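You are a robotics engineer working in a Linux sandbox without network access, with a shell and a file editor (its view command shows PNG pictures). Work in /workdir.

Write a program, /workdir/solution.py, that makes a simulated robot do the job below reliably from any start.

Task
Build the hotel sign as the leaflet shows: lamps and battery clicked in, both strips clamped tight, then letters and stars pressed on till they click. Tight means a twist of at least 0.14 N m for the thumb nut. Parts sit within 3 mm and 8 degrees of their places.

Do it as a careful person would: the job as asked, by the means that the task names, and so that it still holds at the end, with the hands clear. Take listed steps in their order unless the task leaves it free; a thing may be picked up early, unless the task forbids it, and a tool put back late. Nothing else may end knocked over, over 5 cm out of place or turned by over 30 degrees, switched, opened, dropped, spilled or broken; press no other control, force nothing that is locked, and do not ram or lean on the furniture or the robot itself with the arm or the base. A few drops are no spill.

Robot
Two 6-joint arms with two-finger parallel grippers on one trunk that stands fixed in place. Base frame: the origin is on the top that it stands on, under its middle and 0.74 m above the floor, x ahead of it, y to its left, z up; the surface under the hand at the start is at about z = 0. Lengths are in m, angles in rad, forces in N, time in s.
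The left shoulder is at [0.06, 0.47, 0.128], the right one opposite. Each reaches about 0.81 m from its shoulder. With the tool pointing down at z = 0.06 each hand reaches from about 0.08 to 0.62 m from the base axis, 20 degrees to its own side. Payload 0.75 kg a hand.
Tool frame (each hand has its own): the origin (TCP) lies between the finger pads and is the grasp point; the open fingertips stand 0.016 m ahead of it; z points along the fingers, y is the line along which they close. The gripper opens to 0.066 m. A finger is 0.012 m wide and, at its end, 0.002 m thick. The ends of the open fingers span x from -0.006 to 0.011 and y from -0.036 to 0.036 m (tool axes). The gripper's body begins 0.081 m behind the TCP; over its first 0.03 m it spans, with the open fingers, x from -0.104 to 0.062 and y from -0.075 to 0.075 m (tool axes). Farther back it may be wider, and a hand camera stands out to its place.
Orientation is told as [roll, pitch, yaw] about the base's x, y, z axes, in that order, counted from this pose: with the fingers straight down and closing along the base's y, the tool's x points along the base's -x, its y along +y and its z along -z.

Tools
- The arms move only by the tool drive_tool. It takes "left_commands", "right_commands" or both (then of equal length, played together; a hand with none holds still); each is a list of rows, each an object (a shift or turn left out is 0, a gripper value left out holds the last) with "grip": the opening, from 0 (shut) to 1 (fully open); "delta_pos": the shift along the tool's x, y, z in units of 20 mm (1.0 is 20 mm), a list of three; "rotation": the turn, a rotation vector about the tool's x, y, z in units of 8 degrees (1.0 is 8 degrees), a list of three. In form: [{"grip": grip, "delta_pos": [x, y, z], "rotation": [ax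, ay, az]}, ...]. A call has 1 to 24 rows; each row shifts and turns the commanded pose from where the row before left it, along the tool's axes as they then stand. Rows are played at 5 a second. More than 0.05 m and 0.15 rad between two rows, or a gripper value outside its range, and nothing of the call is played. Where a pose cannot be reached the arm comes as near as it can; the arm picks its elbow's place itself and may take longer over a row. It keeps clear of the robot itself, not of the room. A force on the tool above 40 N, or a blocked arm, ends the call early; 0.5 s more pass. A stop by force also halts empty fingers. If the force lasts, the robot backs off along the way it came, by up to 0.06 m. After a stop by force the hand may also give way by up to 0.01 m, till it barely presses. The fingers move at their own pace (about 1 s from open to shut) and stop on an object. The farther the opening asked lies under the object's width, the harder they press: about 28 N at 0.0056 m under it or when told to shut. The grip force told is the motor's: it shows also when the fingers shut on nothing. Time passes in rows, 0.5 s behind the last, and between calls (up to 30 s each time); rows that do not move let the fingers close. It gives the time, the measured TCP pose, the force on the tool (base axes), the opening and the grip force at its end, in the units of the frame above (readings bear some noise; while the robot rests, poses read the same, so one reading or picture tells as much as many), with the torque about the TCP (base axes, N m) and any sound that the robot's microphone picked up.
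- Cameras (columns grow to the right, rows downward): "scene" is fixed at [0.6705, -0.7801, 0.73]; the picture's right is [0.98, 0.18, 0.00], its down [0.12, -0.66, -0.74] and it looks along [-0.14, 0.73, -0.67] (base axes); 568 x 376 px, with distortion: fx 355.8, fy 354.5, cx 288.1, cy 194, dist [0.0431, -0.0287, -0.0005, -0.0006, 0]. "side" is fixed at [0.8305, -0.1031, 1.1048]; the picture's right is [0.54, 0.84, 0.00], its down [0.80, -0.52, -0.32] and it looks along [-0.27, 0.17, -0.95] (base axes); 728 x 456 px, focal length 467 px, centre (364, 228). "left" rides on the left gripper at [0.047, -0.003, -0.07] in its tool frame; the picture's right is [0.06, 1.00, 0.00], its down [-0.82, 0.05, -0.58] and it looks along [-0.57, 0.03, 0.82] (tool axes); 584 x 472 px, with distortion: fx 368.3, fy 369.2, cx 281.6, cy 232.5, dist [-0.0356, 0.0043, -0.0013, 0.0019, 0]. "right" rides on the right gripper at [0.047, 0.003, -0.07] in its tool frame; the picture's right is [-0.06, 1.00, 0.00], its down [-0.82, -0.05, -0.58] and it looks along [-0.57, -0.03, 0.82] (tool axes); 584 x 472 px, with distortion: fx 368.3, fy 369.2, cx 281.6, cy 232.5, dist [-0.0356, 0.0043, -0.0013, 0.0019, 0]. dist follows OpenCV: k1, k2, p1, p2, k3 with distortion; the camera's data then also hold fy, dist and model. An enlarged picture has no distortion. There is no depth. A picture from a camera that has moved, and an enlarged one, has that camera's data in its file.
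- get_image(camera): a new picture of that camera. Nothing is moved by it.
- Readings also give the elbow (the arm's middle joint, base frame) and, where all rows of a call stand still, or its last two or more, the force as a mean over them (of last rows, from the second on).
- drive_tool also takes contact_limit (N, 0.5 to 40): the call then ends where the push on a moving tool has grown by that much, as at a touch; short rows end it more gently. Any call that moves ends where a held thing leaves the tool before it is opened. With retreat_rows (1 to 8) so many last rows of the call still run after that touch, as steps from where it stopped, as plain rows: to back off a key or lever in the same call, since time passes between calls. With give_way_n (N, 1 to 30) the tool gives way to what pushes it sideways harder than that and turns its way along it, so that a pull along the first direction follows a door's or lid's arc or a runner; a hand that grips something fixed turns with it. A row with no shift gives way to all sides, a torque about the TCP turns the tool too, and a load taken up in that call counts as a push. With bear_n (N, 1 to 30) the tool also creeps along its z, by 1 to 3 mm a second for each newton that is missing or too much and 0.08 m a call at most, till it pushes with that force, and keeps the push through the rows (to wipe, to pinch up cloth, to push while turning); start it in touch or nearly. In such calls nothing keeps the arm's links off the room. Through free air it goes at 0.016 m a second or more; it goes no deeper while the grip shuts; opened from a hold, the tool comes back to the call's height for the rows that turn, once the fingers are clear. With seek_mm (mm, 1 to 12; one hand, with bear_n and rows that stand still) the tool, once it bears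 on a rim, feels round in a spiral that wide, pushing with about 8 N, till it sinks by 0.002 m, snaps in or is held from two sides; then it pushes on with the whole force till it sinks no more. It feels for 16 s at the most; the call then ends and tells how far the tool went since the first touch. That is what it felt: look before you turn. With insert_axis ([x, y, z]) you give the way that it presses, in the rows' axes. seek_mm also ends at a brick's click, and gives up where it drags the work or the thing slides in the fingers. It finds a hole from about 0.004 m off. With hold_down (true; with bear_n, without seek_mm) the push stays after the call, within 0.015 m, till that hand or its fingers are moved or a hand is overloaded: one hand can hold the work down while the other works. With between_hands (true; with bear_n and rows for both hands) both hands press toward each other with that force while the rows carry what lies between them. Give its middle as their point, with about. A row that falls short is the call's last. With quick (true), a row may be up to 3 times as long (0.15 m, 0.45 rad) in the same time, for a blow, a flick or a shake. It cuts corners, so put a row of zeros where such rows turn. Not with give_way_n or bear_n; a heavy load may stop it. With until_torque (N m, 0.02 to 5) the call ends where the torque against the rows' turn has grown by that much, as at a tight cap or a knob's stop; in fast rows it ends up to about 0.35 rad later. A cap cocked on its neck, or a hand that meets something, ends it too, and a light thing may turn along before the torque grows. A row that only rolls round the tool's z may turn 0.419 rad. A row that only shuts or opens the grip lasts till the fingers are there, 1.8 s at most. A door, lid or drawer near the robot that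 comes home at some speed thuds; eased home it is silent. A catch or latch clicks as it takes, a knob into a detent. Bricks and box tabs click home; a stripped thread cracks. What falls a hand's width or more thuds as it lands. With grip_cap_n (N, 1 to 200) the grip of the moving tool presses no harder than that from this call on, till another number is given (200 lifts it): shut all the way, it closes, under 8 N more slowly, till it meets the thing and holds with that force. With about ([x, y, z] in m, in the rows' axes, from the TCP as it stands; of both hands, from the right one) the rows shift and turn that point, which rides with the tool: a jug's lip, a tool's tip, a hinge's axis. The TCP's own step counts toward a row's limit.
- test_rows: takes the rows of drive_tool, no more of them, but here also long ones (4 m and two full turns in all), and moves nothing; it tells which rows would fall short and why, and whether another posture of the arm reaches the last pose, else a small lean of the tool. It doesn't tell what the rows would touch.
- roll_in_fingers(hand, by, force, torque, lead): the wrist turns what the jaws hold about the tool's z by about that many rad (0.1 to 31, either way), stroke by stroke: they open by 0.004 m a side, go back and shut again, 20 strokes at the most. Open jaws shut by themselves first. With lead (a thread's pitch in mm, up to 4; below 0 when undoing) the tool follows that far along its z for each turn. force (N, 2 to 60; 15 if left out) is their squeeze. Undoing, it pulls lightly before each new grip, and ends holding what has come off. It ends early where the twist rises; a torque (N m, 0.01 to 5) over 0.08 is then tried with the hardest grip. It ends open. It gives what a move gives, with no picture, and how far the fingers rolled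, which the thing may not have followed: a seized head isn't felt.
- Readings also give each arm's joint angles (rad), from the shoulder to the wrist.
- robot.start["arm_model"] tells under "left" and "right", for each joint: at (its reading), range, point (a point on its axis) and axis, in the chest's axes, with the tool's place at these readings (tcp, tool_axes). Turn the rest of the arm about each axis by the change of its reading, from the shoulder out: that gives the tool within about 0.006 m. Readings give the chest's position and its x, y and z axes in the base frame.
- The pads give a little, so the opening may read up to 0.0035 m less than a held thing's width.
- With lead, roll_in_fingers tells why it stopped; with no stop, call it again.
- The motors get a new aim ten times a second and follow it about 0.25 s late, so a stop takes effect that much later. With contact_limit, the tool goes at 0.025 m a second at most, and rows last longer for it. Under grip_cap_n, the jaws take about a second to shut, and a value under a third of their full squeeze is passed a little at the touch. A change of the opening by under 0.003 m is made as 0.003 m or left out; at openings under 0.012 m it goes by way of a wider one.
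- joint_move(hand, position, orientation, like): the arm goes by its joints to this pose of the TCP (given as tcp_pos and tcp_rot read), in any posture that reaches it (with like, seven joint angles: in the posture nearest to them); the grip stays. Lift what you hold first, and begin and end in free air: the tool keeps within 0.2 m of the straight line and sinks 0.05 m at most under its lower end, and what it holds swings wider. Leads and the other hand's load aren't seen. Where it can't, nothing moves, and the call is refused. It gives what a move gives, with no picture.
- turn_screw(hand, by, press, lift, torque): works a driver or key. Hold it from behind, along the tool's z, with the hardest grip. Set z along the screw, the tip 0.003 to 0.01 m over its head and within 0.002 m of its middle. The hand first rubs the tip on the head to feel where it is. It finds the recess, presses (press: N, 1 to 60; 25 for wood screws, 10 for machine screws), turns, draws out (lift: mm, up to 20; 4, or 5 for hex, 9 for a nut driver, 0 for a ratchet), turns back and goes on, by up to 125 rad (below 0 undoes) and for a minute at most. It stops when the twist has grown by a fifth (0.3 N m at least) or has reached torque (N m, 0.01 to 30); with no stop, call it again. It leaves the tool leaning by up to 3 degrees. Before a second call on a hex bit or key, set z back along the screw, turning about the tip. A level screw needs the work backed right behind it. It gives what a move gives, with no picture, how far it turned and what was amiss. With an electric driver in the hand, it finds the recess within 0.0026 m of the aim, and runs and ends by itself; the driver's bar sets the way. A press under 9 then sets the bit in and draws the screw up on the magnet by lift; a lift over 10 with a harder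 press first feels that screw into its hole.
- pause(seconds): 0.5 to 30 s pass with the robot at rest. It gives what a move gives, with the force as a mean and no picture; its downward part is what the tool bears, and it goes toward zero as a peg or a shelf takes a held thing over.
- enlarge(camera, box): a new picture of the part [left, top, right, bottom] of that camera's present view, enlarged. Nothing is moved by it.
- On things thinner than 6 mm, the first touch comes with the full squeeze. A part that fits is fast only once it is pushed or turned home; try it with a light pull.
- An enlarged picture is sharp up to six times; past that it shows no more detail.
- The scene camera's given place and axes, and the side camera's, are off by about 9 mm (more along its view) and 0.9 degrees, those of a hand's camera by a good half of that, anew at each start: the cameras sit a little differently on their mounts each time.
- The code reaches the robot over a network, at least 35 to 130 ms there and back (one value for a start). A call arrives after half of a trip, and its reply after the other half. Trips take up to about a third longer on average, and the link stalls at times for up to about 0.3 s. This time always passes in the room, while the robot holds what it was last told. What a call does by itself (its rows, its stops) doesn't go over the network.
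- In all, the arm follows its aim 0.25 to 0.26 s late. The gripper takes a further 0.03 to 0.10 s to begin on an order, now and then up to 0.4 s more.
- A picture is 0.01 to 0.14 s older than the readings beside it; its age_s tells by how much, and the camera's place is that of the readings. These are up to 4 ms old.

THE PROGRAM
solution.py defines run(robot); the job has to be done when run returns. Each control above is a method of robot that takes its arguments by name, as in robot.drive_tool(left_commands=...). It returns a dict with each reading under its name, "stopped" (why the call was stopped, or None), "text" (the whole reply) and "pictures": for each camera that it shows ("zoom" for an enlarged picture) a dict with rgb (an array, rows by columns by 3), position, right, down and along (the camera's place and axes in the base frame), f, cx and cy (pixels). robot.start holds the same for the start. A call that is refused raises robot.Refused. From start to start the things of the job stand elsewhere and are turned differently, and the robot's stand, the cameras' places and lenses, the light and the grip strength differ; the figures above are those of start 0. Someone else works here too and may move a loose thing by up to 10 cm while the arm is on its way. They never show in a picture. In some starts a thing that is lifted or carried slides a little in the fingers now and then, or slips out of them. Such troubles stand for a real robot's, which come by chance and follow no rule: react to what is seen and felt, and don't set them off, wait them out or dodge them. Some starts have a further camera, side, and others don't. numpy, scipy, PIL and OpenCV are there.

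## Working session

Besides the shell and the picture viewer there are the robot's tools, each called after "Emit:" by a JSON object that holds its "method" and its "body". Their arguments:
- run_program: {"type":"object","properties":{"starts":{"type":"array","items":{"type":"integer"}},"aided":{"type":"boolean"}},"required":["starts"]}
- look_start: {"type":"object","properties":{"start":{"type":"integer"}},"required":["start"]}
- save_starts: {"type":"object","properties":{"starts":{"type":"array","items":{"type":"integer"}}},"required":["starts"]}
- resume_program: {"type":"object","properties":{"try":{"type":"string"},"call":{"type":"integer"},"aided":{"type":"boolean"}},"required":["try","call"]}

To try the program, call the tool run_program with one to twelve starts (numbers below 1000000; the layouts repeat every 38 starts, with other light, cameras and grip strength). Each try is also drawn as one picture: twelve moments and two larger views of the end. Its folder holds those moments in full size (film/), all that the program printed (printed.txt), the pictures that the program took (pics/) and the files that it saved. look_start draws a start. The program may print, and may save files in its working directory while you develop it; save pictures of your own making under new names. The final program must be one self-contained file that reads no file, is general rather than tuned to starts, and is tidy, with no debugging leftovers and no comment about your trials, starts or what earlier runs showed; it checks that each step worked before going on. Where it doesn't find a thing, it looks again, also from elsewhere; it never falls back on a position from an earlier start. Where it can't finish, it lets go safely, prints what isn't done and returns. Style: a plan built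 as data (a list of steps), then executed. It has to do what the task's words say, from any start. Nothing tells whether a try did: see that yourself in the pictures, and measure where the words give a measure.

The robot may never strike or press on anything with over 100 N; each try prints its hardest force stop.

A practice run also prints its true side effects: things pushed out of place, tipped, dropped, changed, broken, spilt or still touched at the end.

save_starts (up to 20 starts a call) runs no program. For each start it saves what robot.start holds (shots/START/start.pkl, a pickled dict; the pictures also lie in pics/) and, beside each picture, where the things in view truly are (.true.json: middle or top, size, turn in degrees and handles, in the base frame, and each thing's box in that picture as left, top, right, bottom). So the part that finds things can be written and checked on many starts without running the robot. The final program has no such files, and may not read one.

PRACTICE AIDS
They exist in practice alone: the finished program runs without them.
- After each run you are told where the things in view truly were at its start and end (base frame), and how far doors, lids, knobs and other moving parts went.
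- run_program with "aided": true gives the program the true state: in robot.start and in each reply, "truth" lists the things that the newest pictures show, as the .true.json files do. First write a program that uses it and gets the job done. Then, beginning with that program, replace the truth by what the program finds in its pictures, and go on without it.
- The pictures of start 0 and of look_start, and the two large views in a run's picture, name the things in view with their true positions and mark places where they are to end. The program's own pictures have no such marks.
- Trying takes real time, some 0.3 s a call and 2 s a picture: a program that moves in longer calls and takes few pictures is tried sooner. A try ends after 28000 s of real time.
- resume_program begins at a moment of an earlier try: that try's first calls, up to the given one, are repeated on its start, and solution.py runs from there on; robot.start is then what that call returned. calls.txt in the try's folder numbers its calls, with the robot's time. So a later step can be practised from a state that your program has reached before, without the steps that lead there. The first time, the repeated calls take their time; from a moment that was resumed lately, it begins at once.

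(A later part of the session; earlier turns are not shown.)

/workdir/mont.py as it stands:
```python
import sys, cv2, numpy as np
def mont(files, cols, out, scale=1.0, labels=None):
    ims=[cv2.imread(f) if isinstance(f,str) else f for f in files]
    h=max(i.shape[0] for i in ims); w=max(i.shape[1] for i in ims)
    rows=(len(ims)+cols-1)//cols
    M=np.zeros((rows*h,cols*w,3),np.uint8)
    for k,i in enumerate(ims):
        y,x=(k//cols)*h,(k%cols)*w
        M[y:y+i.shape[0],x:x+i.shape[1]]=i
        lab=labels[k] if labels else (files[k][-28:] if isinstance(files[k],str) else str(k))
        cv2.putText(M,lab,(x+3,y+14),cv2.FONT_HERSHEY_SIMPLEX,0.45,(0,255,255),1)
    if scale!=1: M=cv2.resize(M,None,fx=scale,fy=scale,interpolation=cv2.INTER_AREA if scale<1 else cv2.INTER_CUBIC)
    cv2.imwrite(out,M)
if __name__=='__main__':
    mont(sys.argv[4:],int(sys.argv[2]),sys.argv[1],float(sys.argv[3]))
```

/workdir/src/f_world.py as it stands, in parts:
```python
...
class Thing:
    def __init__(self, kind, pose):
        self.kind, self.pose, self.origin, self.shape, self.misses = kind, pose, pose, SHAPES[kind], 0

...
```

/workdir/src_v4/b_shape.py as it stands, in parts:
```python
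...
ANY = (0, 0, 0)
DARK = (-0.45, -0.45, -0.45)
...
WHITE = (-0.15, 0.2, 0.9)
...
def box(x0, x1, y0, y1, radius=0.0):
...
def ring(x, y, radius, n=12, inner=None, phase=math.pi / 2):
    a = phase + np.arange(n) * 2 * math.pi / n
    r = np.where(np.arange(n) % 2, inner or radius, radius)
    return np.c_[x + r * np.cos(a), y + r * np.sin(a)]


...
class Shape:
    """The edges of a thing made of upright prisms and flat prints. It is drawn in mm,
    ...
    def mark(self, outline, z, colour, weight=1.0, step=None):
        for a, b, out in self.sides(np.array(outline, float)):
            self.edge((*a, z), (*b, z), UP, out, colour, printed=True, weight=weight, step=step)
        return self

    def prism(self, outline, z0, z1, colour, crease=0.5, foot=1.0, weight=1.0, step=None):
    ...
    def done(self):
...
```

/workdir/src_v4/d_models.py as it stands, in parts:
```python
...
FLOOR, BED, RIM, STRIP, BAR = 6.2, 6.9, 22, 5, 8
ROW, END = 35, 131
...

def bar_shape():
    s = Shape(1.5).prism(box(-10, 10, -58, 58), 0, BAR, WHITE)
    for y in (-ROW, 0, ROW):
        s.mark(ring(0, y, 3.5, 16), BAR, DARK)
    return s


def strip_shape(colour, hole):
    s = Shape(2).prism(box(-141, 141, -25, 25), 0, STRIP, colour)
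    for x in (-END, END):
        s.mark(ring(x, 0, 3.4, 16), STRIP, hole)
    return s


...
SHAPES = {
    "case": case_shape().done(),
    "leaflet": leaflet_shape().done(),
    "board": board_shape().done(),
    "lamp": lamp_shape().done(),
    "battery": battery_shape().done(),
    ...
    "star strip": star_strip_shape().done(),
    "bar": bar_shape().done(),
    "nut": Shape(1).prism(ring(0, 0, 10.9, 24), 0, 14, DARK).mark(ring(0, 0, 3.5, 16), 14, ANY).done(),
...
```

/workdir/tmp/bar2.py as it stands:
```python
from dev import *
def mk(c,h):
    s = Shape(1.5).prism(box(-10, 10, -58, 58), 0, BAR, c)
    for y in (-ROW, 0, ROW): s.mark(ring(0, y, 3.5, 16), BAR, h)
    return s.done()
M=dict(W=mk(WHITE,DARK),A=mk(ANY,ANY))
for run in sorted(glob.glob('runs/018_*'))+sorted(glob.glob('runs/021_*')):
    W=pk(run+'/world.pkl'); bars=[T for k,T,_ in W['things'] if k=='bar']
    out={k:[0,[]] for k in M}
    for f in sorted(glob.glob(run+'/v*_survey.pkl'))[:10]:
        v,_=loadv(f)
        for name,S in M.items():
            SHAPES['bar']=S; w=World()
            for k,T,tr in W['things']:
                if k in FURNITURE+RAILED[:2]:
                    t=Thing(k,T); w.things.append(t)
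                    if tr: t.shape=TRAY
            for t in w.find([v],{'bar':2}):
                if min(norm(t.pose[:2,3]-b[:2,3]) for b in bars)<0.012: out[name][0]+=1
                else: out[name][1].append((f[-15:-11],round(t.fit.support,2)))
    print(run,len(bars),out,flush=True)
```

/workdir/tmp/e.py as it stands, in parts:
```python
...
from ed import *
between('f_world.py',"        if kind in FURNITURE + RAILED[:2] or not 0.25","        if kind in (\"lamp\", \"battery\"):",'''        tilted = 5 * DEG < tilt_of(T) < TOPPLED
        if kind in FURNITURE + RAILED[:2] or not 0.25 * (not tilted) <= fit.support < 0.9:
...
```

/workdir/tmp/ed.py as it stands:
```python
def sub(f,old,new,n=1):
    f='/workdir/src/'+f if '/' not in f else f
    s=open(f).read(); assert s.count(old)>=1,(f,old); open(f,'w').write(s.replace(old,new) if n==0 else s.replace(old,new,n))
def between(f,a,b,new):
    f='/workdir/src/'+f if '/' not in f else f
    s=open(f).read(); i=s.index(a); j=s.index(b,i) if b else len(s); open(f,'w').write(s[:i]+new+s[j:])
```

```bash
cd /workdir && ls runs/*/world.pkl; sed -i "s#sorted(glob.glob('runs/018_\*'))+sorted(glob.glob('runs/021_\*'))#[f[:-10] for f in sorted(glob.glob('runs/0[12]*/world.pkl'))][-14:]#" tmp/bar2.py; PYTHONPATH=$PYTHONPATH:. timeout 550 python3 tmp/bar2.py
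```

```text
runs/017_start30/world.pkl
runs/017_start8/world.pkl
runs/018_start22/world.pkl
runs/018_start27/world.pkl
runs/019_start27/world.pkl
runs/019_start3/world.pkl
runs/019_start37/world.pkl
runs/021_start1/world.pkl
runs/021_start27/world.pkl
runs/021_start3/world.pkl
runs/021_start5/world.pkl
runs/017_start30 2 {'W': [7, []], 'A': [6, []]}
runs/017_start8 2 {'W': [7, [('v003', np.float64(0.8))]], 'A': [6, [('v003', np.float64(0.69))]]}
runs/018_start22 2 {'W': [8, []], 'A': [7, []]}
runs/018_start27 2 {'W': [6, []], 'A': [6, [('v003', np.float64(0.63)), ('v003', np.float64(0.62))]]}
runs/019_start27 2 {'W': [6, []], 'A': [6, [('v007', np.float64(0.64)), ('v007', np.float64(0.62))]]}
runs/019_start3 2 {'W': [7, []], 'A': [7, []]}
runs/019_start37 2 {'W': [5, []], 'A': [4, [('v006', np.float64(0.67)), ('v007', np.float64(0.61))]]}
runs/021_start1 2 {'W': [6, []], 'A': [6, [('v007', np.float64(0.68))]]}
runs/021_start27 2 {'W': [6, []], 'A': [6, [('v007', np.float64(0.63)), ('v007', np.float64(0.63))]]}
runs/021_start3 2 {'W': [7, []], 'A': [7, []]}
runs/021_start5 2 {'W': [7, []], 'A': [7, [('v007', np.float64(0.68))]]}
```

```bash
cd /workdir && python3 - <<'E'
import sys; sys.path.insert(0,'tmp')
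from ed import *
between('d_models.py','def bar_shape','def strip_shape','''def bar_shape(colour, hole):
    s = Shape(1.5).prism(box(-10, 10, -58, 58), 0, BAR, colour)
    for y in (-ROW, 0, ROW):
        s.mark(ring(0, y, 3.5, 16), BAR, hole)
    return s


''')
sub('d_models.py','"bar": bar_shape().done(),','"bar": bar_shape(WHITE, DARK).done(),')
open('src/d_models.py','a').write('''# A bar is bright while it lies, but mirrors dark things when it is handled.
HANDLED = {**SHAPES, "bar": bar_shape(ANY, ANY).done()}
''')
sub('f_world.py','kind, pose, pose, SHAPES[kind], 0','kind, pose, pose, HANDLED[kind], 0')
E
echo "RESUME='/workdir/runs/021_start5/step13.pkl'" > exp/r.py; ./mk.sh exp/r.py
```

```text
(no output)
```

Emit:
{"method": "resume_program", "body": {"try": "021_start5", "call": 657}}

```text
start 5: the program ran to its end; ended at 875 s after 110 calls; force stops 2, the hardest at 40 N; side effects: hotel nut1 is still touched; picture: runs/022_start5/film.png
truly, at the start (base frame, m): light box case middle [0.527, 0.02, 0.024], turned 21.0 degrees; letter strip middle [0.53, -0.343, 0.022], turned 180.0 degrees; star strip middle [0.53, -0.425, 0.022], turned -180.0 degrees; clamp bar middle [0.46, -0.279, 0.02], turned 90.0 degrees; clamp bar middle [0.46, -0.227, 0.02], turned 90.0 degrees; lamp module middle [0.378, 0.213, 0.012], turned -24.0 degrees; lamp module middle [0.342, 0.416, 0.007], turned 164.0 degrees; lamp module middle [0.431, 0.362, 0.013], turned -44.0 degrees; lamp module middle [0.464, 0.426, 0.011], turned 31.0 degrees; battery pack middle [0.574, -0.273, 0.014], turned 147.0 degrees; thumb nut middle [0.65, -0.28, 0.013], turned 90.0 degrees; thumb nut middle [0.65, -0.228, 0.013], turned 90.0 degrees; h-shaped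 letter middle [0.58, 0.308, 0.013], turned 106.0 degrees; o-shaped letter middle [0.672, 0.19, 0.013], turned -74.0 degrees; t-shaped letter middle [0.666, 0.376, 0.013], turned -146.0 degrees; e-shaped letter middle [0.483, 0.279, 0.013], turned 51.0 degrees
truly, at the end (base frame, m): light box case middle [0.472, -0.02, 0.024], turned -88.0 degrees; letter strip middle [0.438, -0.021, 0.028], turned -88.0 degrees; star strip middle [0.509, -0.018, 0.034], turned -88.0 degrees; clamp bar middle [0.468, 0.111, 0.031], turned -89.0 degrees; clamp bar middle [0.476, -0.15, 0.042], turned -89.0 degrees; lamp module middle [0.435, 0.055, 0.013], turned 92.0 degrees; lamp module middle [0.507, 0.011, 0.013], turned -88.0 degrees; lamp module middle [0.437, -0.021, 0.013], turned 93.0 degrees; lamp module middle [0.439, -0.097, 0.013], turned -88.0 degrees; battery pack middle [0.509, -0.081, 0.014], turned -88.0 degrees; thumb nut middle [0.469, 0.111, 0.042], turned 150.0 degrees; thumb nut middle [0.475, -0.15, 0.075], turned 39.0 degrees; h-shaped letter middle [0.58, 0.308, 0.013], turned 106.0 degrees; o-shaped letter middle [0.672, 0.19, 0.013], turned -74.0 degrees; t-shaped letter middle [0.666, 0.376, 0.013], turned -146.0 degrees; e-shaped letter middle [0.483, 0.279, 0.013], turned 51.0 degrees
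put on a thumb nut: the case can't be made out
put on a thumb nut: the case can't be made out
put on a thumb nut: the case can't be made out
FAILED at 14 put on a thumb nut
```

```bash
cd /workdir; cat runs/022_start5/log.txt | sed 's/  */ /g' | cut -c1-260
```

```text
STEP 13 tighten that nut call 657 t 0 cpu 5 MB 116
 l jump #658 t 704.9 tip [467.6 107.1 107.7] dq [ 6 44 -198 -13 195 -5704] lag [ 2 -5 -19 0 10 -7] F [-5.2 4.1 -0.5] Mz -0.03 w 65.9 0.1 
 nut height 4.1 miss [ 0.6 0.8 -65.3] case 0.78 [469.4 -19.8 0.1 -88.7 0.1] v001
 l glide #660 t 706.6 tip [468.9 107.9 65.9] dq [ 3 26 93 0 -105 -15] lag [ 1 -5 2 3 -2 -4] F [ 2.2 -2.1 3.1] Mz -0.02 w 32.0 0.1 
 nut height 4.0 miss [ -0.7 -0.4 -23. ] case 0.82 [469.2 -19.9 0.4 -88.7 0.2] v002
 l glide #662 t 708.2 tip [469.3 107.6 43.4] dq [ 0 16 45 0 -62 -4] lag [-4 -9 10 3 -7 0] F [ 3.1 -1.9 3.5] Mz -0.04 w 32.0 0.2 
 nut height 4.5 miss [-1.1 -0.1 -0.7] case 0.81 [469.1 -20.1 0.6 -88.7 0.3] v003
 l grip #664 t 709.8 tip [467.6 106.9 40. ] dq [-3 2 7 0 -6 0] lag [ -1 -11 3 3 -1 0] F [ 5.3 -4.5 7.3] Mz -0.02 w 20.2 29.8 
 l roll #665 t 713.8 tip [469.3 109.5 38.8] dq [ 0 0 4 2 -3 5606] lag [ -1 -11 -1 1 2 6] F [ 8.5 -8. 8.7] Mz 0.01 w 20.2 30.4 
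 l grip #666 t 714.7 tip [468.2 110.5 36.7] dq [ 0 0 7 0 -2 5] lag [ -1 -11 -8 1 4 1] F [ 5.7 -5.2 4.8] Mz 0.02 w 32.0 0.1 
 l inch #667 t 715.7 tip [467.8 110.8 42.3] dq [ 0 0 -19 0 26 0] lag [ 0 -25 -16 1 5 1] F [-3.2 3.1 -0.5] Mz 0.02 w 32.0 0.0 
 l roll #668 t 719.7 tip [467.4 108.1 46.6] dq [ 0 -2 -11 2 7 -5593] lag [ 0 -23 -5 -1 -2 -6] F [-4.7 4.2 -1.8] Mz -0.01 w 32.0 0.2 
 nut height 3.8 miss [ 0.3 -0.6 -4.5] case 0.83 [468.7 -20.1 0.4 -88.7 0.3] v004
 l inch #670 t 721.2 tip [468.1 106.9 41.6] dq [ 0 2 14 -2 -24 -6] lag [ 0 -27 2 -3 -2 0] F [ 6.1 -6.3 2.1] Mz -0.01 w 32.0 0.0 
 nut height 4.0 miss [-0.4 0.7 0.2] case 0.81 [468.7 -20. 0.1 -88.7 0.2] v005
 l grip #672 t 722.8 tip [467.2 107.1 39.9] dq [ 0 0 7 -2 -5 0] lag [ 0 -27 -5 -1 3 0] F [ 8.3 -7.2 3.2] Mz 0.0 w 20.2 29.8 
 l roll #673 t 726.6 tip [468.4 108.7 39.9] dq [ -2 0 0 2 1 5596] lag [ 2 -27 -5 -3 2 4] F [ 1.3 -1.9 0.1] Mz 0.01 w 20.2 30.1 
 l grip #674 t 727.6 tip [468.2 109.8 39.9] dq [ 2 0 0 -2 4 2] lag [ 0 -27 -5 -1 -2 2] F [-4.6 3.5 -2. ] Mz 0.0 w 32.0 0.0 
 l roll #675 t 731.6 tip [466.3 107. 39.9] dq [ -2 0 0 2 -2 -5596] lag [ 2 -27 -5 -3 0 -2] F [ 0.5 0.1 -0.8] Mz -0.04 w 32.0 0.2 
 nut height 2.7 miss [0. 0.5 1.9] case 0.82 [467.9 -20. 0.2 -88.5 0.2] v006
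 l grip #677 t 733.2 tip [466.9 107.4 41.4] dq [ 2 -2 0 -2 0 2] lag [ 0 -25 -5 -1 0 -4] F [ 0.7 -1. 0.3] Mz -0.01 w 20.2 29.6 
 l roll #678 t 737.1 tip [468.2 109.9 39.7] dq [ 0 2 2 0 0 5588] lag [ 0 -27 -7 -1 0 8] F [-6.7 5.2 -0.6] Mz 0.05 w 20.2 30.0 
 l grip #679 t 738.1 tip [468.1 109.8 39.7] dq [0 0 0 0 0 6] lag [ 0 -27 -7 -1 0 2] F [-0.8 0.6 -1.5] Mz 0.02 w 32.0 0.0 
 l roll #680 t 742.1 tip [467.1 107.7 40.8] dq [ 0 -2 0 2 -2 -5594] lag [ 0 -25 -7 -3 2 -4] F [-4.2 3.7 -1.5] Mz -0.04 w 32.0 0.2 
 nut height 2.1 miss [-0.6 0.4 2.1] case 0.81 [468.4 -19.3 0.4 -88.3 0.1] v007
 l grip #682 t 743.8 tip [466.6 107.2 41.1] dq [ 0 0 -2 -3 2 -4] lag [ 0 -25 -5 0 0 0] F [-0.8 0.6 -0.3] Mz -0.06 w 20.2 29.8 
 l roll #683 t 747.8 tip [468.3 109.6 39.4] dq [ 0 2 2 1 -2 5592] lag [ 0 -27 -7 -1 2 8] F [ 4. -4.2 0. ] Mz 0.06 w 20.2 29.9 
 l grip #684 t 748.8 tip [468.4 109.4 39.4] dq [ 0 0 0 0 -1 6] lag [ 0 -27 -7 -1 3 2] F [ 6.8 -5.4 1. ] Mz 0.04 w 32.0 0.0 
 l roll #685 t 752.8 tip [466. 108. 40.5] dq [ 0 -2 0 0 5 -5591] lag [ 0 -25 -7 -1 -2 -7] F [-1.2 1.3 -0.7] Mz -0.03 w 32.0 0.1 
 nut height 0.7 miss [-0.3 0.1 2.1] case 0.82 [467.5 -19.3 0.3 -88.3 0.2] v008
 l grip #687 t 754.5 tip [466.2 107. 40.4] dq [-2 0 0 2 -4 -7] lag [ 2 -25 -7 -3 2 0] F [ 2.5 -2.7 1.4] Mz -0.02 w 20.5 30.2 
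 l roll #688 t 758.5 tip [468.3 110.2 39.8] dq [ 2 0 2 0 0 5596] lag [ 0 -25 -9 -3 2 4] F [-0. -1.1 -0.1] Mz 0.02 w 20.2 29.5 
 l grip #689 t 759.5 tip [468.1 109.8 40.4] dq [ 0 0 -2 -2 2 0] lag [ 0 -25 -7 -1 0 4] F [-5.2 3.9 -2.2] Mz 0.02 w 32.0 0.1 
 l roll #690 t 763.5 tip [466.3 107.7 40.9] dq [ 0 0 -2 0 2 -5589] lag [ 0 -25 -5 -1 -2 -7] F [-4. 3.2 -1.7] Mz -0.02 w 32.0 0.0 
 nut height -0.0 miss [-0.5 0.5 1.7] case 0.82 [468. -19.2 0.3 -88.2 0.1] v009
 l grip #692 t 765.1 tip [466.1 107.6 40.7] dq [ 0 0 0 -1 0 0] lag [ 0 -25 -5 0 -2 -7] F [-0.2 -0. -0.1] Mz -0.05 w 20.9 29.7 
 l roll #693 t 769.1 tip [467.7 109.8 39.1] dq [ 0 2 2 0 -2 5580] lag [ 0 -27 -7 0 0 13] F [ 7.2 -6.9 3.5] Mz 0.07 w 20.5 29.8 
 l grip #694 t 770.0 tip [468.4 109.4 40.2] dq [ 0 -2 0 1 -3 5] lag [ 0 -25 -7 -1 3 8] F [ 7.7 -6.5 1.8] Mz 0.02 w 32.4 0.1 
 l roll #695 t 774.0 tip [466.4 108.2 40.1] dq [ 0 0 0 2 3 -5593] lag [ 0 -25 -7 -3 0 1] F [-3.8 3.4 -1.3] Mz -0.03 w 32.4 0.1 
 nut height -1.0 miss [-0.7 0.1 1.6] case 0.77 [467.3 -19.2 -0.4 -88.6 0.1] v010
 l grip #697 t 775.6 tip [466.6 107.3 41.3] dq [ 0 0 -2 -3 0 0] lag [ 0 -25 -5 0 0 1] F [-5.6 5.3 -0.7] Mz -0.04 w 20.9 29.6 
 l roll #698 t 776.8 tip [464.5 106.9 41.3] dq [ 0 0 0 1 0 593] lag [ 0 -25 -4 0 0 0] F [ 3. -2.6 0.3] Mz -0.15 w 20.5 29.6 stopped in row 3 (left hand): the torque grew by the amount asked; the commanded pose is now the measured one 
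 l roll #699 t 778.0 tip [463.9 107. 41.3] dq [ 0 0 0 0 0 155] lag [ 0 -25 -4 0 0 45] F [-3.7 2.2 -0.2] Mz 0.24 w 20.2 29.5 
 l roll #700 t 779.2 tip [462.4 106.3 41.3] dq [ -2 0 0 -1 0 154] lag [ 2 -25 -4 1 0 46] F [-1.6 -0.1 0.6] Mz 0.32 w 20.5 29.8 
 l roll #701 t 780.4 tip [462.5 106.3 41.3] dq [ 0 0 0 0 0 -16] lag [ 2 -25 -4 1 0 16] F [-3.8 2.8 0.1] Mz -0.04 w 20.5 29.5 
 l grip #702 t 781.4 tip [462.8 106. 40.8] dq [ 0 2 -2 0 0 -5] lag [ 2 -27 -2 1 0 21] F [-6. 4.9 -1.7] Mz -0.01 w 32.4 0.0 
 l glide #703 t 782.5 tip [461.7 107.3 69.4] dq [ 0 -11 -76 1 101 0] lag [ 2 -53 -13 0 2 21] F [-1. 1.1 -4.5] Mz 0.01 w 32.4 0.1 
STEP 14 put on a thumb nut call 703 t 782.5 cpu 10 MB 153
 route nut [ 646 -228 4 14 0] ('right', 'lean', 22, 'open', 37, 'tip', [1, 1, 5], 'elbow 0.76')
 l jump #704 t 785.3 tip [373.1 449.4 221.4] dq [ 658 -879 783 0 68 2143] lag [ 4 -32 8 -3 0 6] F [ 8.4 -1.2 1.8] Mz 0.03 w 32.4 0.1 
 r jump #705 t 788.2 tip [ 633.1 -242.6 92.1] dq [ 246 850 -745 185 -447 2867] lag [ 4 -4 -18 2 0 7] F [-12. -4.7 -1. ] Mz 0.05 w 36.7 0.0 
 r grip #706 t 789.4 tip [ 634.9 -241.9 93.3] dq [ 0 7 -16 0 7 2] lag [ 4 -11 -2 2 -7 5] F [-12.9 -4.3 -1.9] Mz 0.01 w 65.5 0.0 
 thing 0.97 [ 646.1 -228.1 7.2 14.8 0.1] change [ 0.6 0. 3.6 -0.4 -0. 1.1] v011
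 r glide #708 t 790.5 tip [ 646.3 -228.4 38.1] dq [ 16 124 -48 1 -60 -12] lag [ 3 -4 -17 2 -1 -3] F [-13.6 -5. -0.4] Mz 0.06 w 65.5 0.1 
 thing 0.95 [ 646.1 -227.5 5.4 14. 0. ] change [ 0.1 0.6 -1.8 -0. -0.1 -0.8] v012
 r grip #710 t 791.8 tip [ 646.7 -227.5 36.7] dq [ 0 4 -2 4 -3 -9] lag [ 3 -8 -15 -2 2 6] F [-8.9 -3.4 1. ] Mz -0.01 w 36.7 0.1 
 r glide #711 t 792.7 tip [ 647.1 -228.1 9.7] dq [ 3 22 50 -5 -77 9] lag [ 3 -5 1 1 -4 5] F [ 1.4 -0.4 4.2] Mz 0.04 w 36.7 0.1 
 r inch #712 t 793.7 tip [ 647.2 -226.9 10.2] dq [-1 0 0 10 -2 -4] lag [ 1 -26 1 2 -3 -1] F [7.4 2.5 0.5] Mz 0.0 w 36.7 0.2 
 r grip #713 t 794.7 tip [ 646.9 -227. 9.6] dq [ 0 0 2 0 -1 0] lag [ 1 -26 -1 2 -2 -1] F [3.7 1. 0.4] Mz 0.02 w 20.9 30.1 
 r glide #714 t 796.1 tip [ 636.1 -235.1 73.2] dq [ -6 -110 -12 -16 127 18] lag [ -6 -50 3 5 1 -6] F [14.1 5.3 -1.2] Mz -0.03 w 20.9 30.4 
 load 0.95 K [ 1.8 0.1 19.2] v013
 onward 0.4 ([470, -150, 35, -29, 0], 'SEAT', 'lean', 20, 'elbow 1.35') tip [0.6 0.5 4.2] firm [0.]
!!! REFUSED joint_move it found no way there; nothing moved
 r jump #717 t 806.3 tip [ 457. -150.7 107. ] dq [ 451 -385 532 -445 -44 -4908] lag [ 2 -44 1 0 -1 -12] F [8.3 8.1 0.3] Mz -0.04 w 20.9 30.3 
 sight 0.92 rel [-15.7 -11.2 64.3 0.5 -0.1 -1.2] K [ 1.8 0.2 19.2] case 0.11 [468.3 -19.1 -0.2 -88.2 1.3] v014
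 r glide #719 t 810.3 tip [ 471.7 -149.6 72.5] dq [-25 75 -7 4 -69 -26] lag [ -3 0 -19 -1 1 -9] F [-7.1 -5.6 0.3] Mz -0.04 w 20.9 30.2 
 case 0.44 None err [ 0.3 -0.1 0.4 -0.6 0.8 3.7] v015
!!! TROUBLE in sight the case can't be made out v016
 onward 1.7 ([375, -45, 0, 60, 0], 'REST', 'lean', 20, 'elbow 1.33') tip [0.7 0.5 4.3] firm [0.]
 r jump #721 t 815.4 tip [376. -61.2 70. ] dq [ 47 -5 21 565 1 4532] lag [ 5 -44 -4 -6 0 13] F [ 8.3 8.4 -0.9] Mz 0.03 w 20.2 29.8 
 r glide #722 t 816.8 tip [374.7 -45. 13.7] dq [ 28 106 26 20 -143 -12] lag [ 3 -4 5 5 -11 -11] F [0.9 0.9 2.7] Mz 0.06 w 20.2 30.2 
 r glide #723 t 818.0 tip [374.2 -43.7 2.5] dq [ 2 19 9 10 -29 -19] lag [ 1 -6 6 3 -9 -4] F [0.5 0.8 3.7] Mz 0.1 w 20.2 30.3 
 r grip #724 t 818.9 tip [374.5 -43.9 1.6] dq [ 0 0 4 0 -7 -2] lag [ 1 -6 2 3 -2 -2] F [1.3 0.8 3.4] Mz 0.05 w 32.0 0.1 
 r glide #725 t 820.3 tip [373.6 -58.8 78.5] dq [ -21 -146 -32 -35 171 45] lag [ -4 -40 -13 -3 3 1] F [ 0. 2. -4.8] Mz -0.03 w 32.0 0.0 
 r jump #726 t 821.5 tip [463.5 -47.5 152.9] dq [-150 -4 -125 239 -133 -24] lag [ -3 -14 -19 7 -5 -1] F [-4.3 -3.4 -1.6] Mz 0.11 w 32.0 0.1 
 r grip #727 t 822.7 tip [465.5 -46.2 157.6] dq [ -2 0 -11 6 2 0] lag [ -1 -14 -8 1 -7 -1] F [-6.5 -4.1 -2.3] Mz -0.09 w 65.9 0.1 
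 case 0.17 [468.6 -18.6 0.1 -88.4 0.2] err [ 0.2 0.1 0.1 -0.5 0.9 3.5] v017
 r jump #729 t 827.2 tip [383.8 -44.5 173.4] dq [ 112 -70 -23 -140 276 3] lag [ 2 -43 -13 0 6 2] F [ 0.2 0. -4.2] Mz -0.08 w 65.9 0.0 
 shots v018
 route nut [375 -43 3 59 1] ('right', 'lean', 14, 'open', 37, 'tip', [1, 0, 5], 'elbow 1.25')
 r jump #731 t 828.6 tip [376.8 -52.7 95.2] dq [ 82 98 42 -232 -28 133] lag [ 5 -4 2 -6 -3 5] F [1.3 0.4 3.4] Mz 0.04 w 65.9 0.1 
 thing 0.97 [375.4 -43.1 -0.2 59.5 0. ] change [ 0.2 0.1 -2.7 1.2 -0.2 0. ] v019
 r glide #733 t 829.9 tip [375.9 -43.3 32.8] dq [ 10 105 40 22 -121 -19] lag [ 2 -3 -1 8 -2 -7] F [1.5 1.4 3.2] Mz 0.02 w 65.9 0.0 
 thing 0.91 [376.4 -44.1 -2.3 60.7 0.8] change [-0.3 -1.3 -2.1 -0.7 0.4 1.2] v020
 r grip #735 t 831.2 tip [374.2 -42.4 30.5] dq [ 0 3 4 11 -5 -9] lag [ 2 -6 -5 -3 3 2] F [0.1 0. 2.4] Mz 0.03 w 37.1 0.1 
 r glide #736 t 832.2 tip [376.6 -43.7 2.2] dq [ 0 46 19 -7 -58 -26] lag [ 3 -4 0 -2 -3 -3] F [1.1 0.4 3.6] Mz -0.02 w 37.1 0.1 
 r grip #737 t 833.4 tip [376.2 -43.8 1.3] dq [ 0 0 4 2 -5 -11] lag [ 3 -4 -4 -4 2 8] F [1.4 0.8 4.8] Mz 0.06 w 20.2 30.1 
 r glide #738 t 834.8 tip [376.6 -54.4 74.4] dq [ -15 -121 -53 -18 171 23] lag [ -2 -45 -11 -2 8 4] F [ 0.2 0.2 -4.4] Mz -0.03 w 20.2 30.0 
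 load 0.87 K [ 2.7 -0.2 19.6] v021
 onward 0.2 ([472, -150, 35, -28, 0], 'SEAT', 'lean', 15, 'elbow 1.25') tip [0.3 0. 4.3] firm [0.]
 r jump #740 t 839.1 tip [ 460.2 -148.6 104.7] dq [ -91 -36 -47 -377 115 -4696] lag [ -3 -47 3 1 -7 -9] F [7.8 7.9 0.9] Mz -0.06 w 20.2 29.9 
 sight 0.82 rel [-12.7 -6.5 69. -1. -0.7 -0.4] K [ 2.7 -0.2 19.6] case 0.06 [468.9 -18.1 -0.1 -88.2 0.4] v022
 r glide #742 t 843.3 tip [ 472.3 -149.6 70.5] dq [ -26 54 40 12 -111 -11] lag [-3 -2 -1 5 -3 -9] F [0.5 1.5 2.8] Mz -0.04 w 20.2 30.4 
 case 0.45 None err [ 0.5 -0.3 0.2 -1.2 1.1 3.8] v023
!!! TROUBLE in sight the case can't be made out v024
 onward 1.6 ([363, -82, 0, 100, 0], 'REST', 'lean', 15, 'elbow 1.27') tip [ 0.2 -0.1 4.3] firm [0.]
 r jump #744 t 847.5 tip [370.2 -92.8 70. ] dq [ 28 10 -15 459 176 3915] lag [ 3 -45 -1 2 -1 8] F [ 9.6 7.8 -1.1] Mz 0.07 w 20.2 29.6 
 r glide #745 t 848.7 tip [362.4 -83.2 13. ] dq [ 26 65 92 18 -173 -18] lag [ 2 -4 -1 4 -3 -4] F [1.8 0.3 2.5] Mz 0.04 w 20.2 29.7 
 r glide #746 t 849.9 tip [362.9 -82.3 4.1] dq [ 0 15 7 5 -24 -10] lag [ 2 -3 4 3 -6 -3] F [ 1.8 -1. 8.5] Mz 0.09 w 20.2 29.7 
 r grip #747 t 851.0 tip [363.5 -82.1 2.8] dq [-2 2 2 5 -6 -2] lag [ 4 -5 2 -2 0 -1] F [2.7 1.6 5.7] Mz 0.03 w 35.6 0.1 
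 r glide #748 t 852.4 tip [367.5 -91.5 74.8] dq [ -19 -106 -77 -24 180 33] lag [ -5 -38 -22 0 10 5] F [ 0.1 0.1 -4.3] Mz -0.05 w 36.0 0.0 
 r jump #749 t 853.7 tip [471. -45. 158.5] dq [-164 52 -220 365 -159 419] lag [ -4 0 -25 6 5 10] F [-8.9 -6.1 -1.3] Mz 0.12 w 36.0 0.1 
 r grip #750 t 854.8 tip [473.9 -44.5 160.2] dq [ -4 5 -10 7 0 4] lag [ 0 -5 -15 -1 5 6] F [-10. -5.7 -2.2] Mz -0.09 w 65.9 0.0 
 case 0.11 [469. -18. 0.2 -88.4 0.2] err [ 0.1 0.3 -0. -0. 1. 3.5] v025
 r jump #752 t 859.1 tip [374.4 -78. 178.8] dq [ 98 -228 209 -163 178 -51] lag [ 5 -43 3 -3 7 -4] F [7.9 6.7 1.6] Mz -0.14 w 65.9 0.0 
 shots v026
 route nut [363 -81 2 100 1] ('right', 'lean', 7, 'open', 37, 'tip', [0, 0, 5], 'elbow 1.21')
 r jump #754 t 860.8 tip [367.3 -85.3 88.1] dq [ 138 178 -70 -359 68 -216] lag [ 4 -4 -14 -7 6 -9] F [-6.8 -7.8 -1.4] Mz -0.05 w 65.9 0.1 
 thing 0.92 [362.9 -81.3 -3.1 99.3 0.3] change [-0.3 0.5 -5.2 -0.2 -0.7 -0.2] v027
 r glide #756 t 862.0 tip [362. -80.9 28.8] dq [ 14 68 91 7 -150 -18] lag [ 1 -6 4 2 -8 -6] F [1. 0. 3.1] Mz 0.02 w 65.9 0.0 
 thing 0.81 [363.7 -82.2 -3.7 97.7 0.5] change [-1.1 -0.6 -0.6 -0.2 0.2 -1.6] v028
 r grip #758 t 863.3 tip [361.1 -80.7 25.1] dq [ 2 2 10 0 -14 -2] lag [-1 -8 -6 2 6 -4] F [1.9 1.5 2.4] Mz 0.03 w 37.1 0.0 
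 r glide #759 t 864.5 tip [362.6 -82.5 0.4] dq [ -4 31 35 3 -69 11] lag [-1 -4 -1 0 -4 7] F [1. 1.5 4.1] Mz 0.05 w 37.1 0.1 
 r grip #760 t 865.6 tip [361.7 -83.2 -2. ] dq [ 0 0 9 2 -9 2] lag [ -1 -4 -10 -2 5 5] F [2.2 2.5 7.5] Mz 0.08 w 20.2 30.2 
 r glide #761 t 867.0 tip [365.2 -88.9 72.9] dq [ -14 -96 -101 -10 202 12] lag [ -1 -44 -13 -3 4 9] F [ 0.5 0.5 -4.6] Mz -0.02 w 20.2 30.1 
 load 0.68 K [ 4. 0. 15.] v029
 onward 0.3 ([473, -149, 35, -28, 0], 'SEAT', 'lean', 18, 'elbow 1.31') tip [ 0.2 0.1 -0.5] firm [0.]
 r jump #763 t 870.9 tip [ 458.1 -148.5 100.7] dq [ -54 -94 87 -381 -188 -4014] lag [ -3 -42 -2 3 -1 -10] F [7.5 8.1 0.6] Mz -0.1 w 20.2 29.8 
 sight 0.75 rel [-14.3 -7.9 65.3 0.4 -0.1 -0.2] K [ 4. 0.1 14.8] case 0.04 [469.4 -17.3 -0.1 -88.6 0.7] v030
 r glide #765 t 875.1 tip [ 471. -147.6 67.2] dq [-21 71 0 -3 -66 -9] lag [ -4 -2 -13 -3 -5 -4] F [-6.1 -5.3 0. ] Mz -0.09 w 20.2 29.9 
 case 0.40 None err [ 0.2 -0.1 0.7 -0.2 0. 3.9] v031
!!! TROUBLE in sight the case can't be made out v032
FAILED
```

```bash
cd /workdir && python3 mont.py tmp/m.png 3 0.9 runs/022_start5/v0{01,10,14,15,17,18}_*.jpg
```

```text
(no output)
```

View /workdir/tmp/m.png

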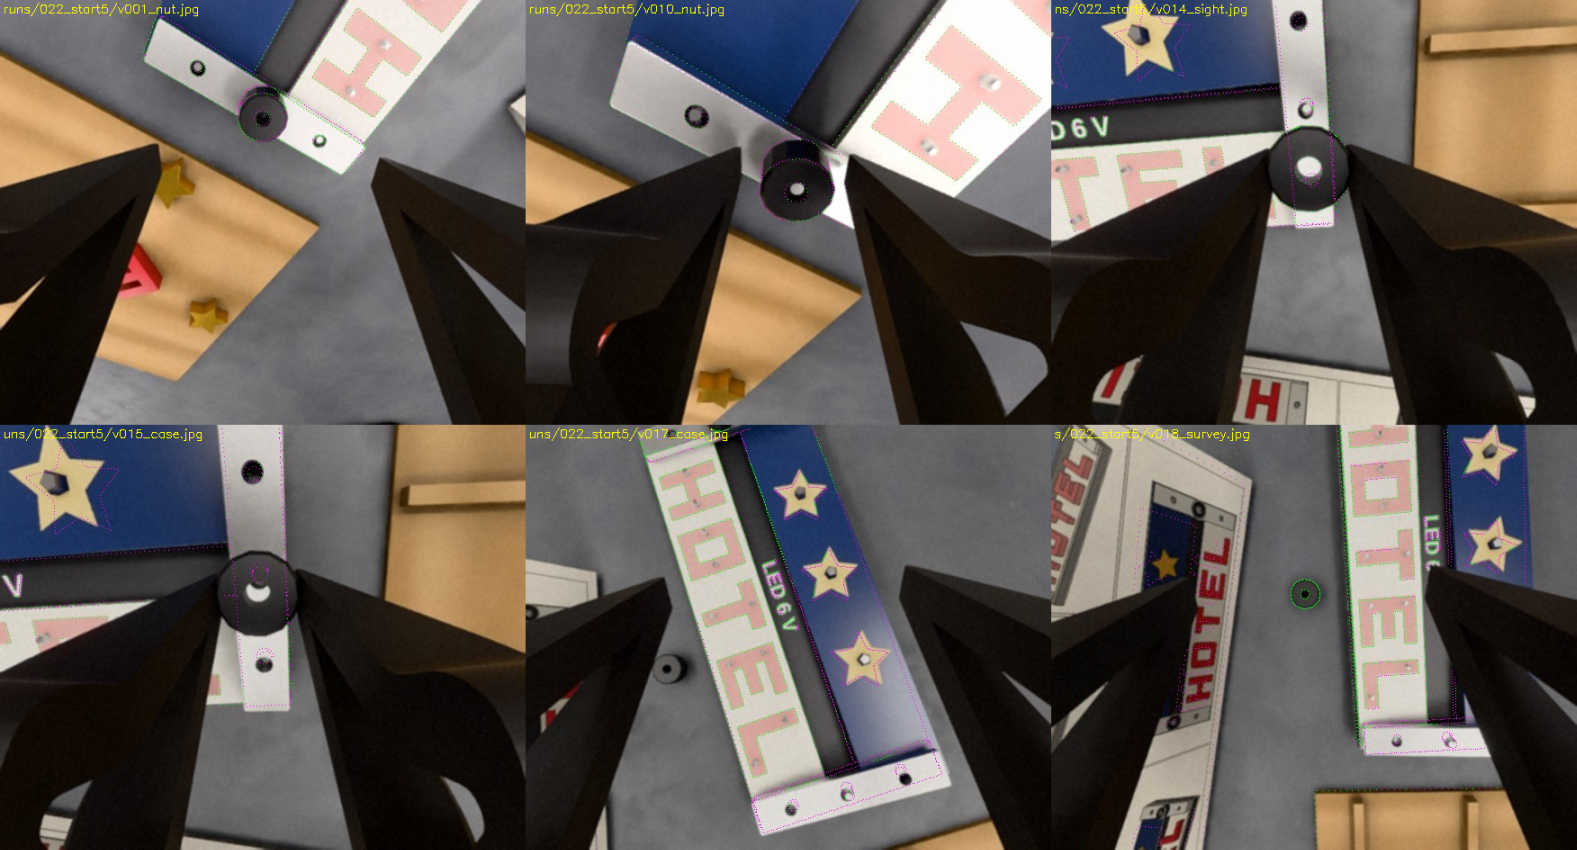

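View /workdir/runs/022_start5/film.png

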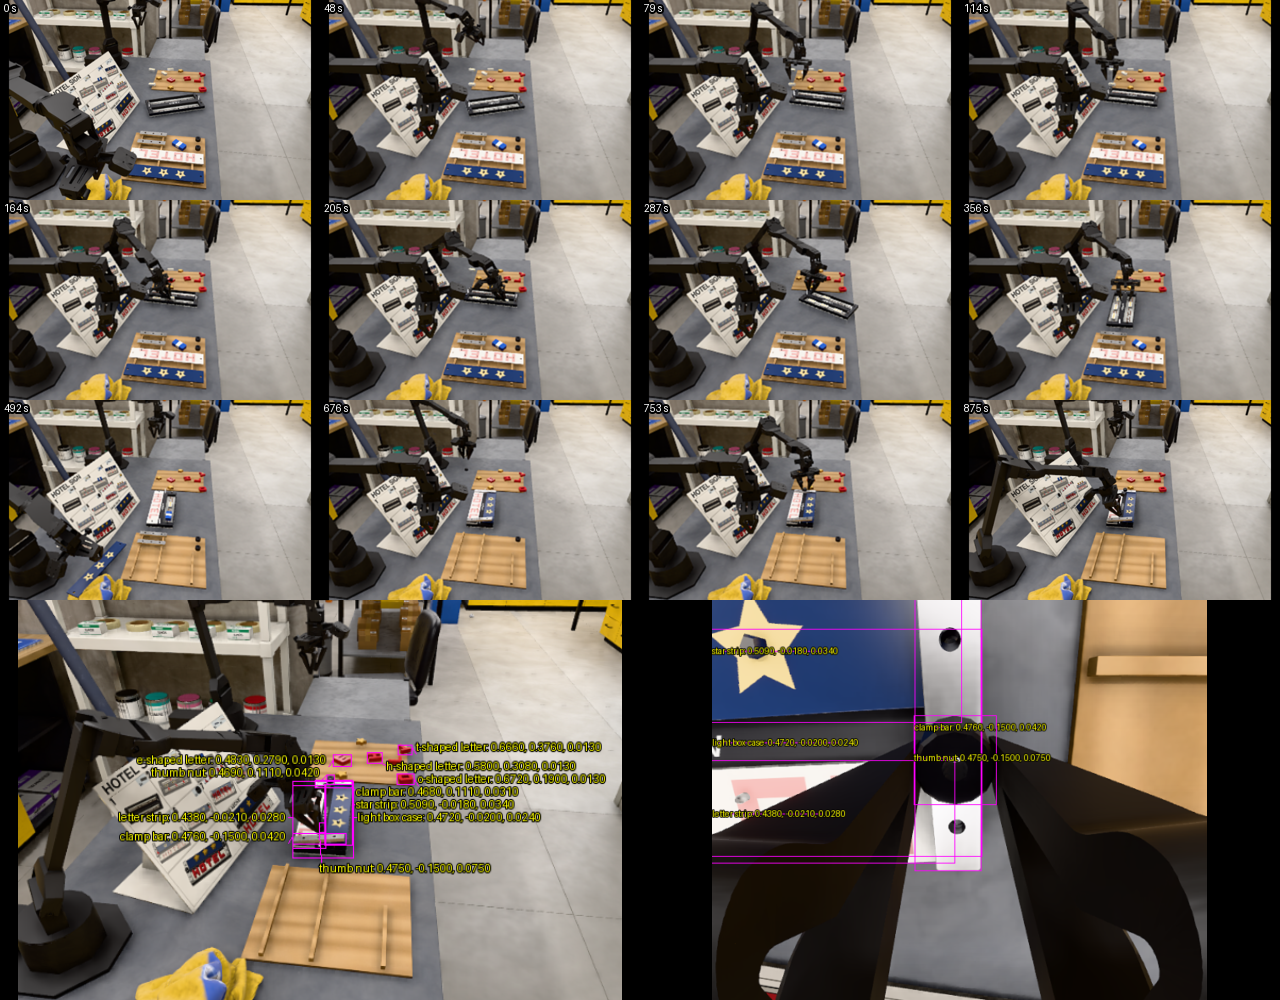

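```bash
cd /workdir && ls runs/022_start5/film runs/022_start5/pics | head -40
```

```text
runs/022_start5/film:
00_0s.png
01_48s.png
02_79s.png
03_114s.png
04_164s.png
05_205s.png
06_287s.png
07_356s.png
08_492s.png
09_676s.png
10_753s.png
11_875s.png

runs/022_start5/pics:
706_left.json
706_left.png
708_left.json
708_left.png
710_left.json
710_left.png
712_left.json
712_left.png
719_left.json
719_left.png
721_left.json
721_left.png
726_left.json
726_left.png
731_left.json
731_left.png
737_left.json
737_left.png
742_left.json
742_left.png
747_left.json
747_left.png
758_right.json
758_right.png
760_right.json
```

```bash
cd /workdir && python3 - <<'E'
import cv2,numpy as np
ims=[cv2.imread('runs/022_start5/film/'+f) for f in('09_676s.png','10_753s.png','11_875s.png')]
h,w=ims[0].shape[:2]; print(h,w)
cv2.imwrite('tmp/m.png',np.hstack([cv2.resize(i[int(h*.42):int(h*.70),int(w*.44):int(w*.62)],None,fx=5*568/w,fy=5*568/w,interpolation=cv2.INTER_CUBIC) for i in ims]))
E
```

```text
400 640
```

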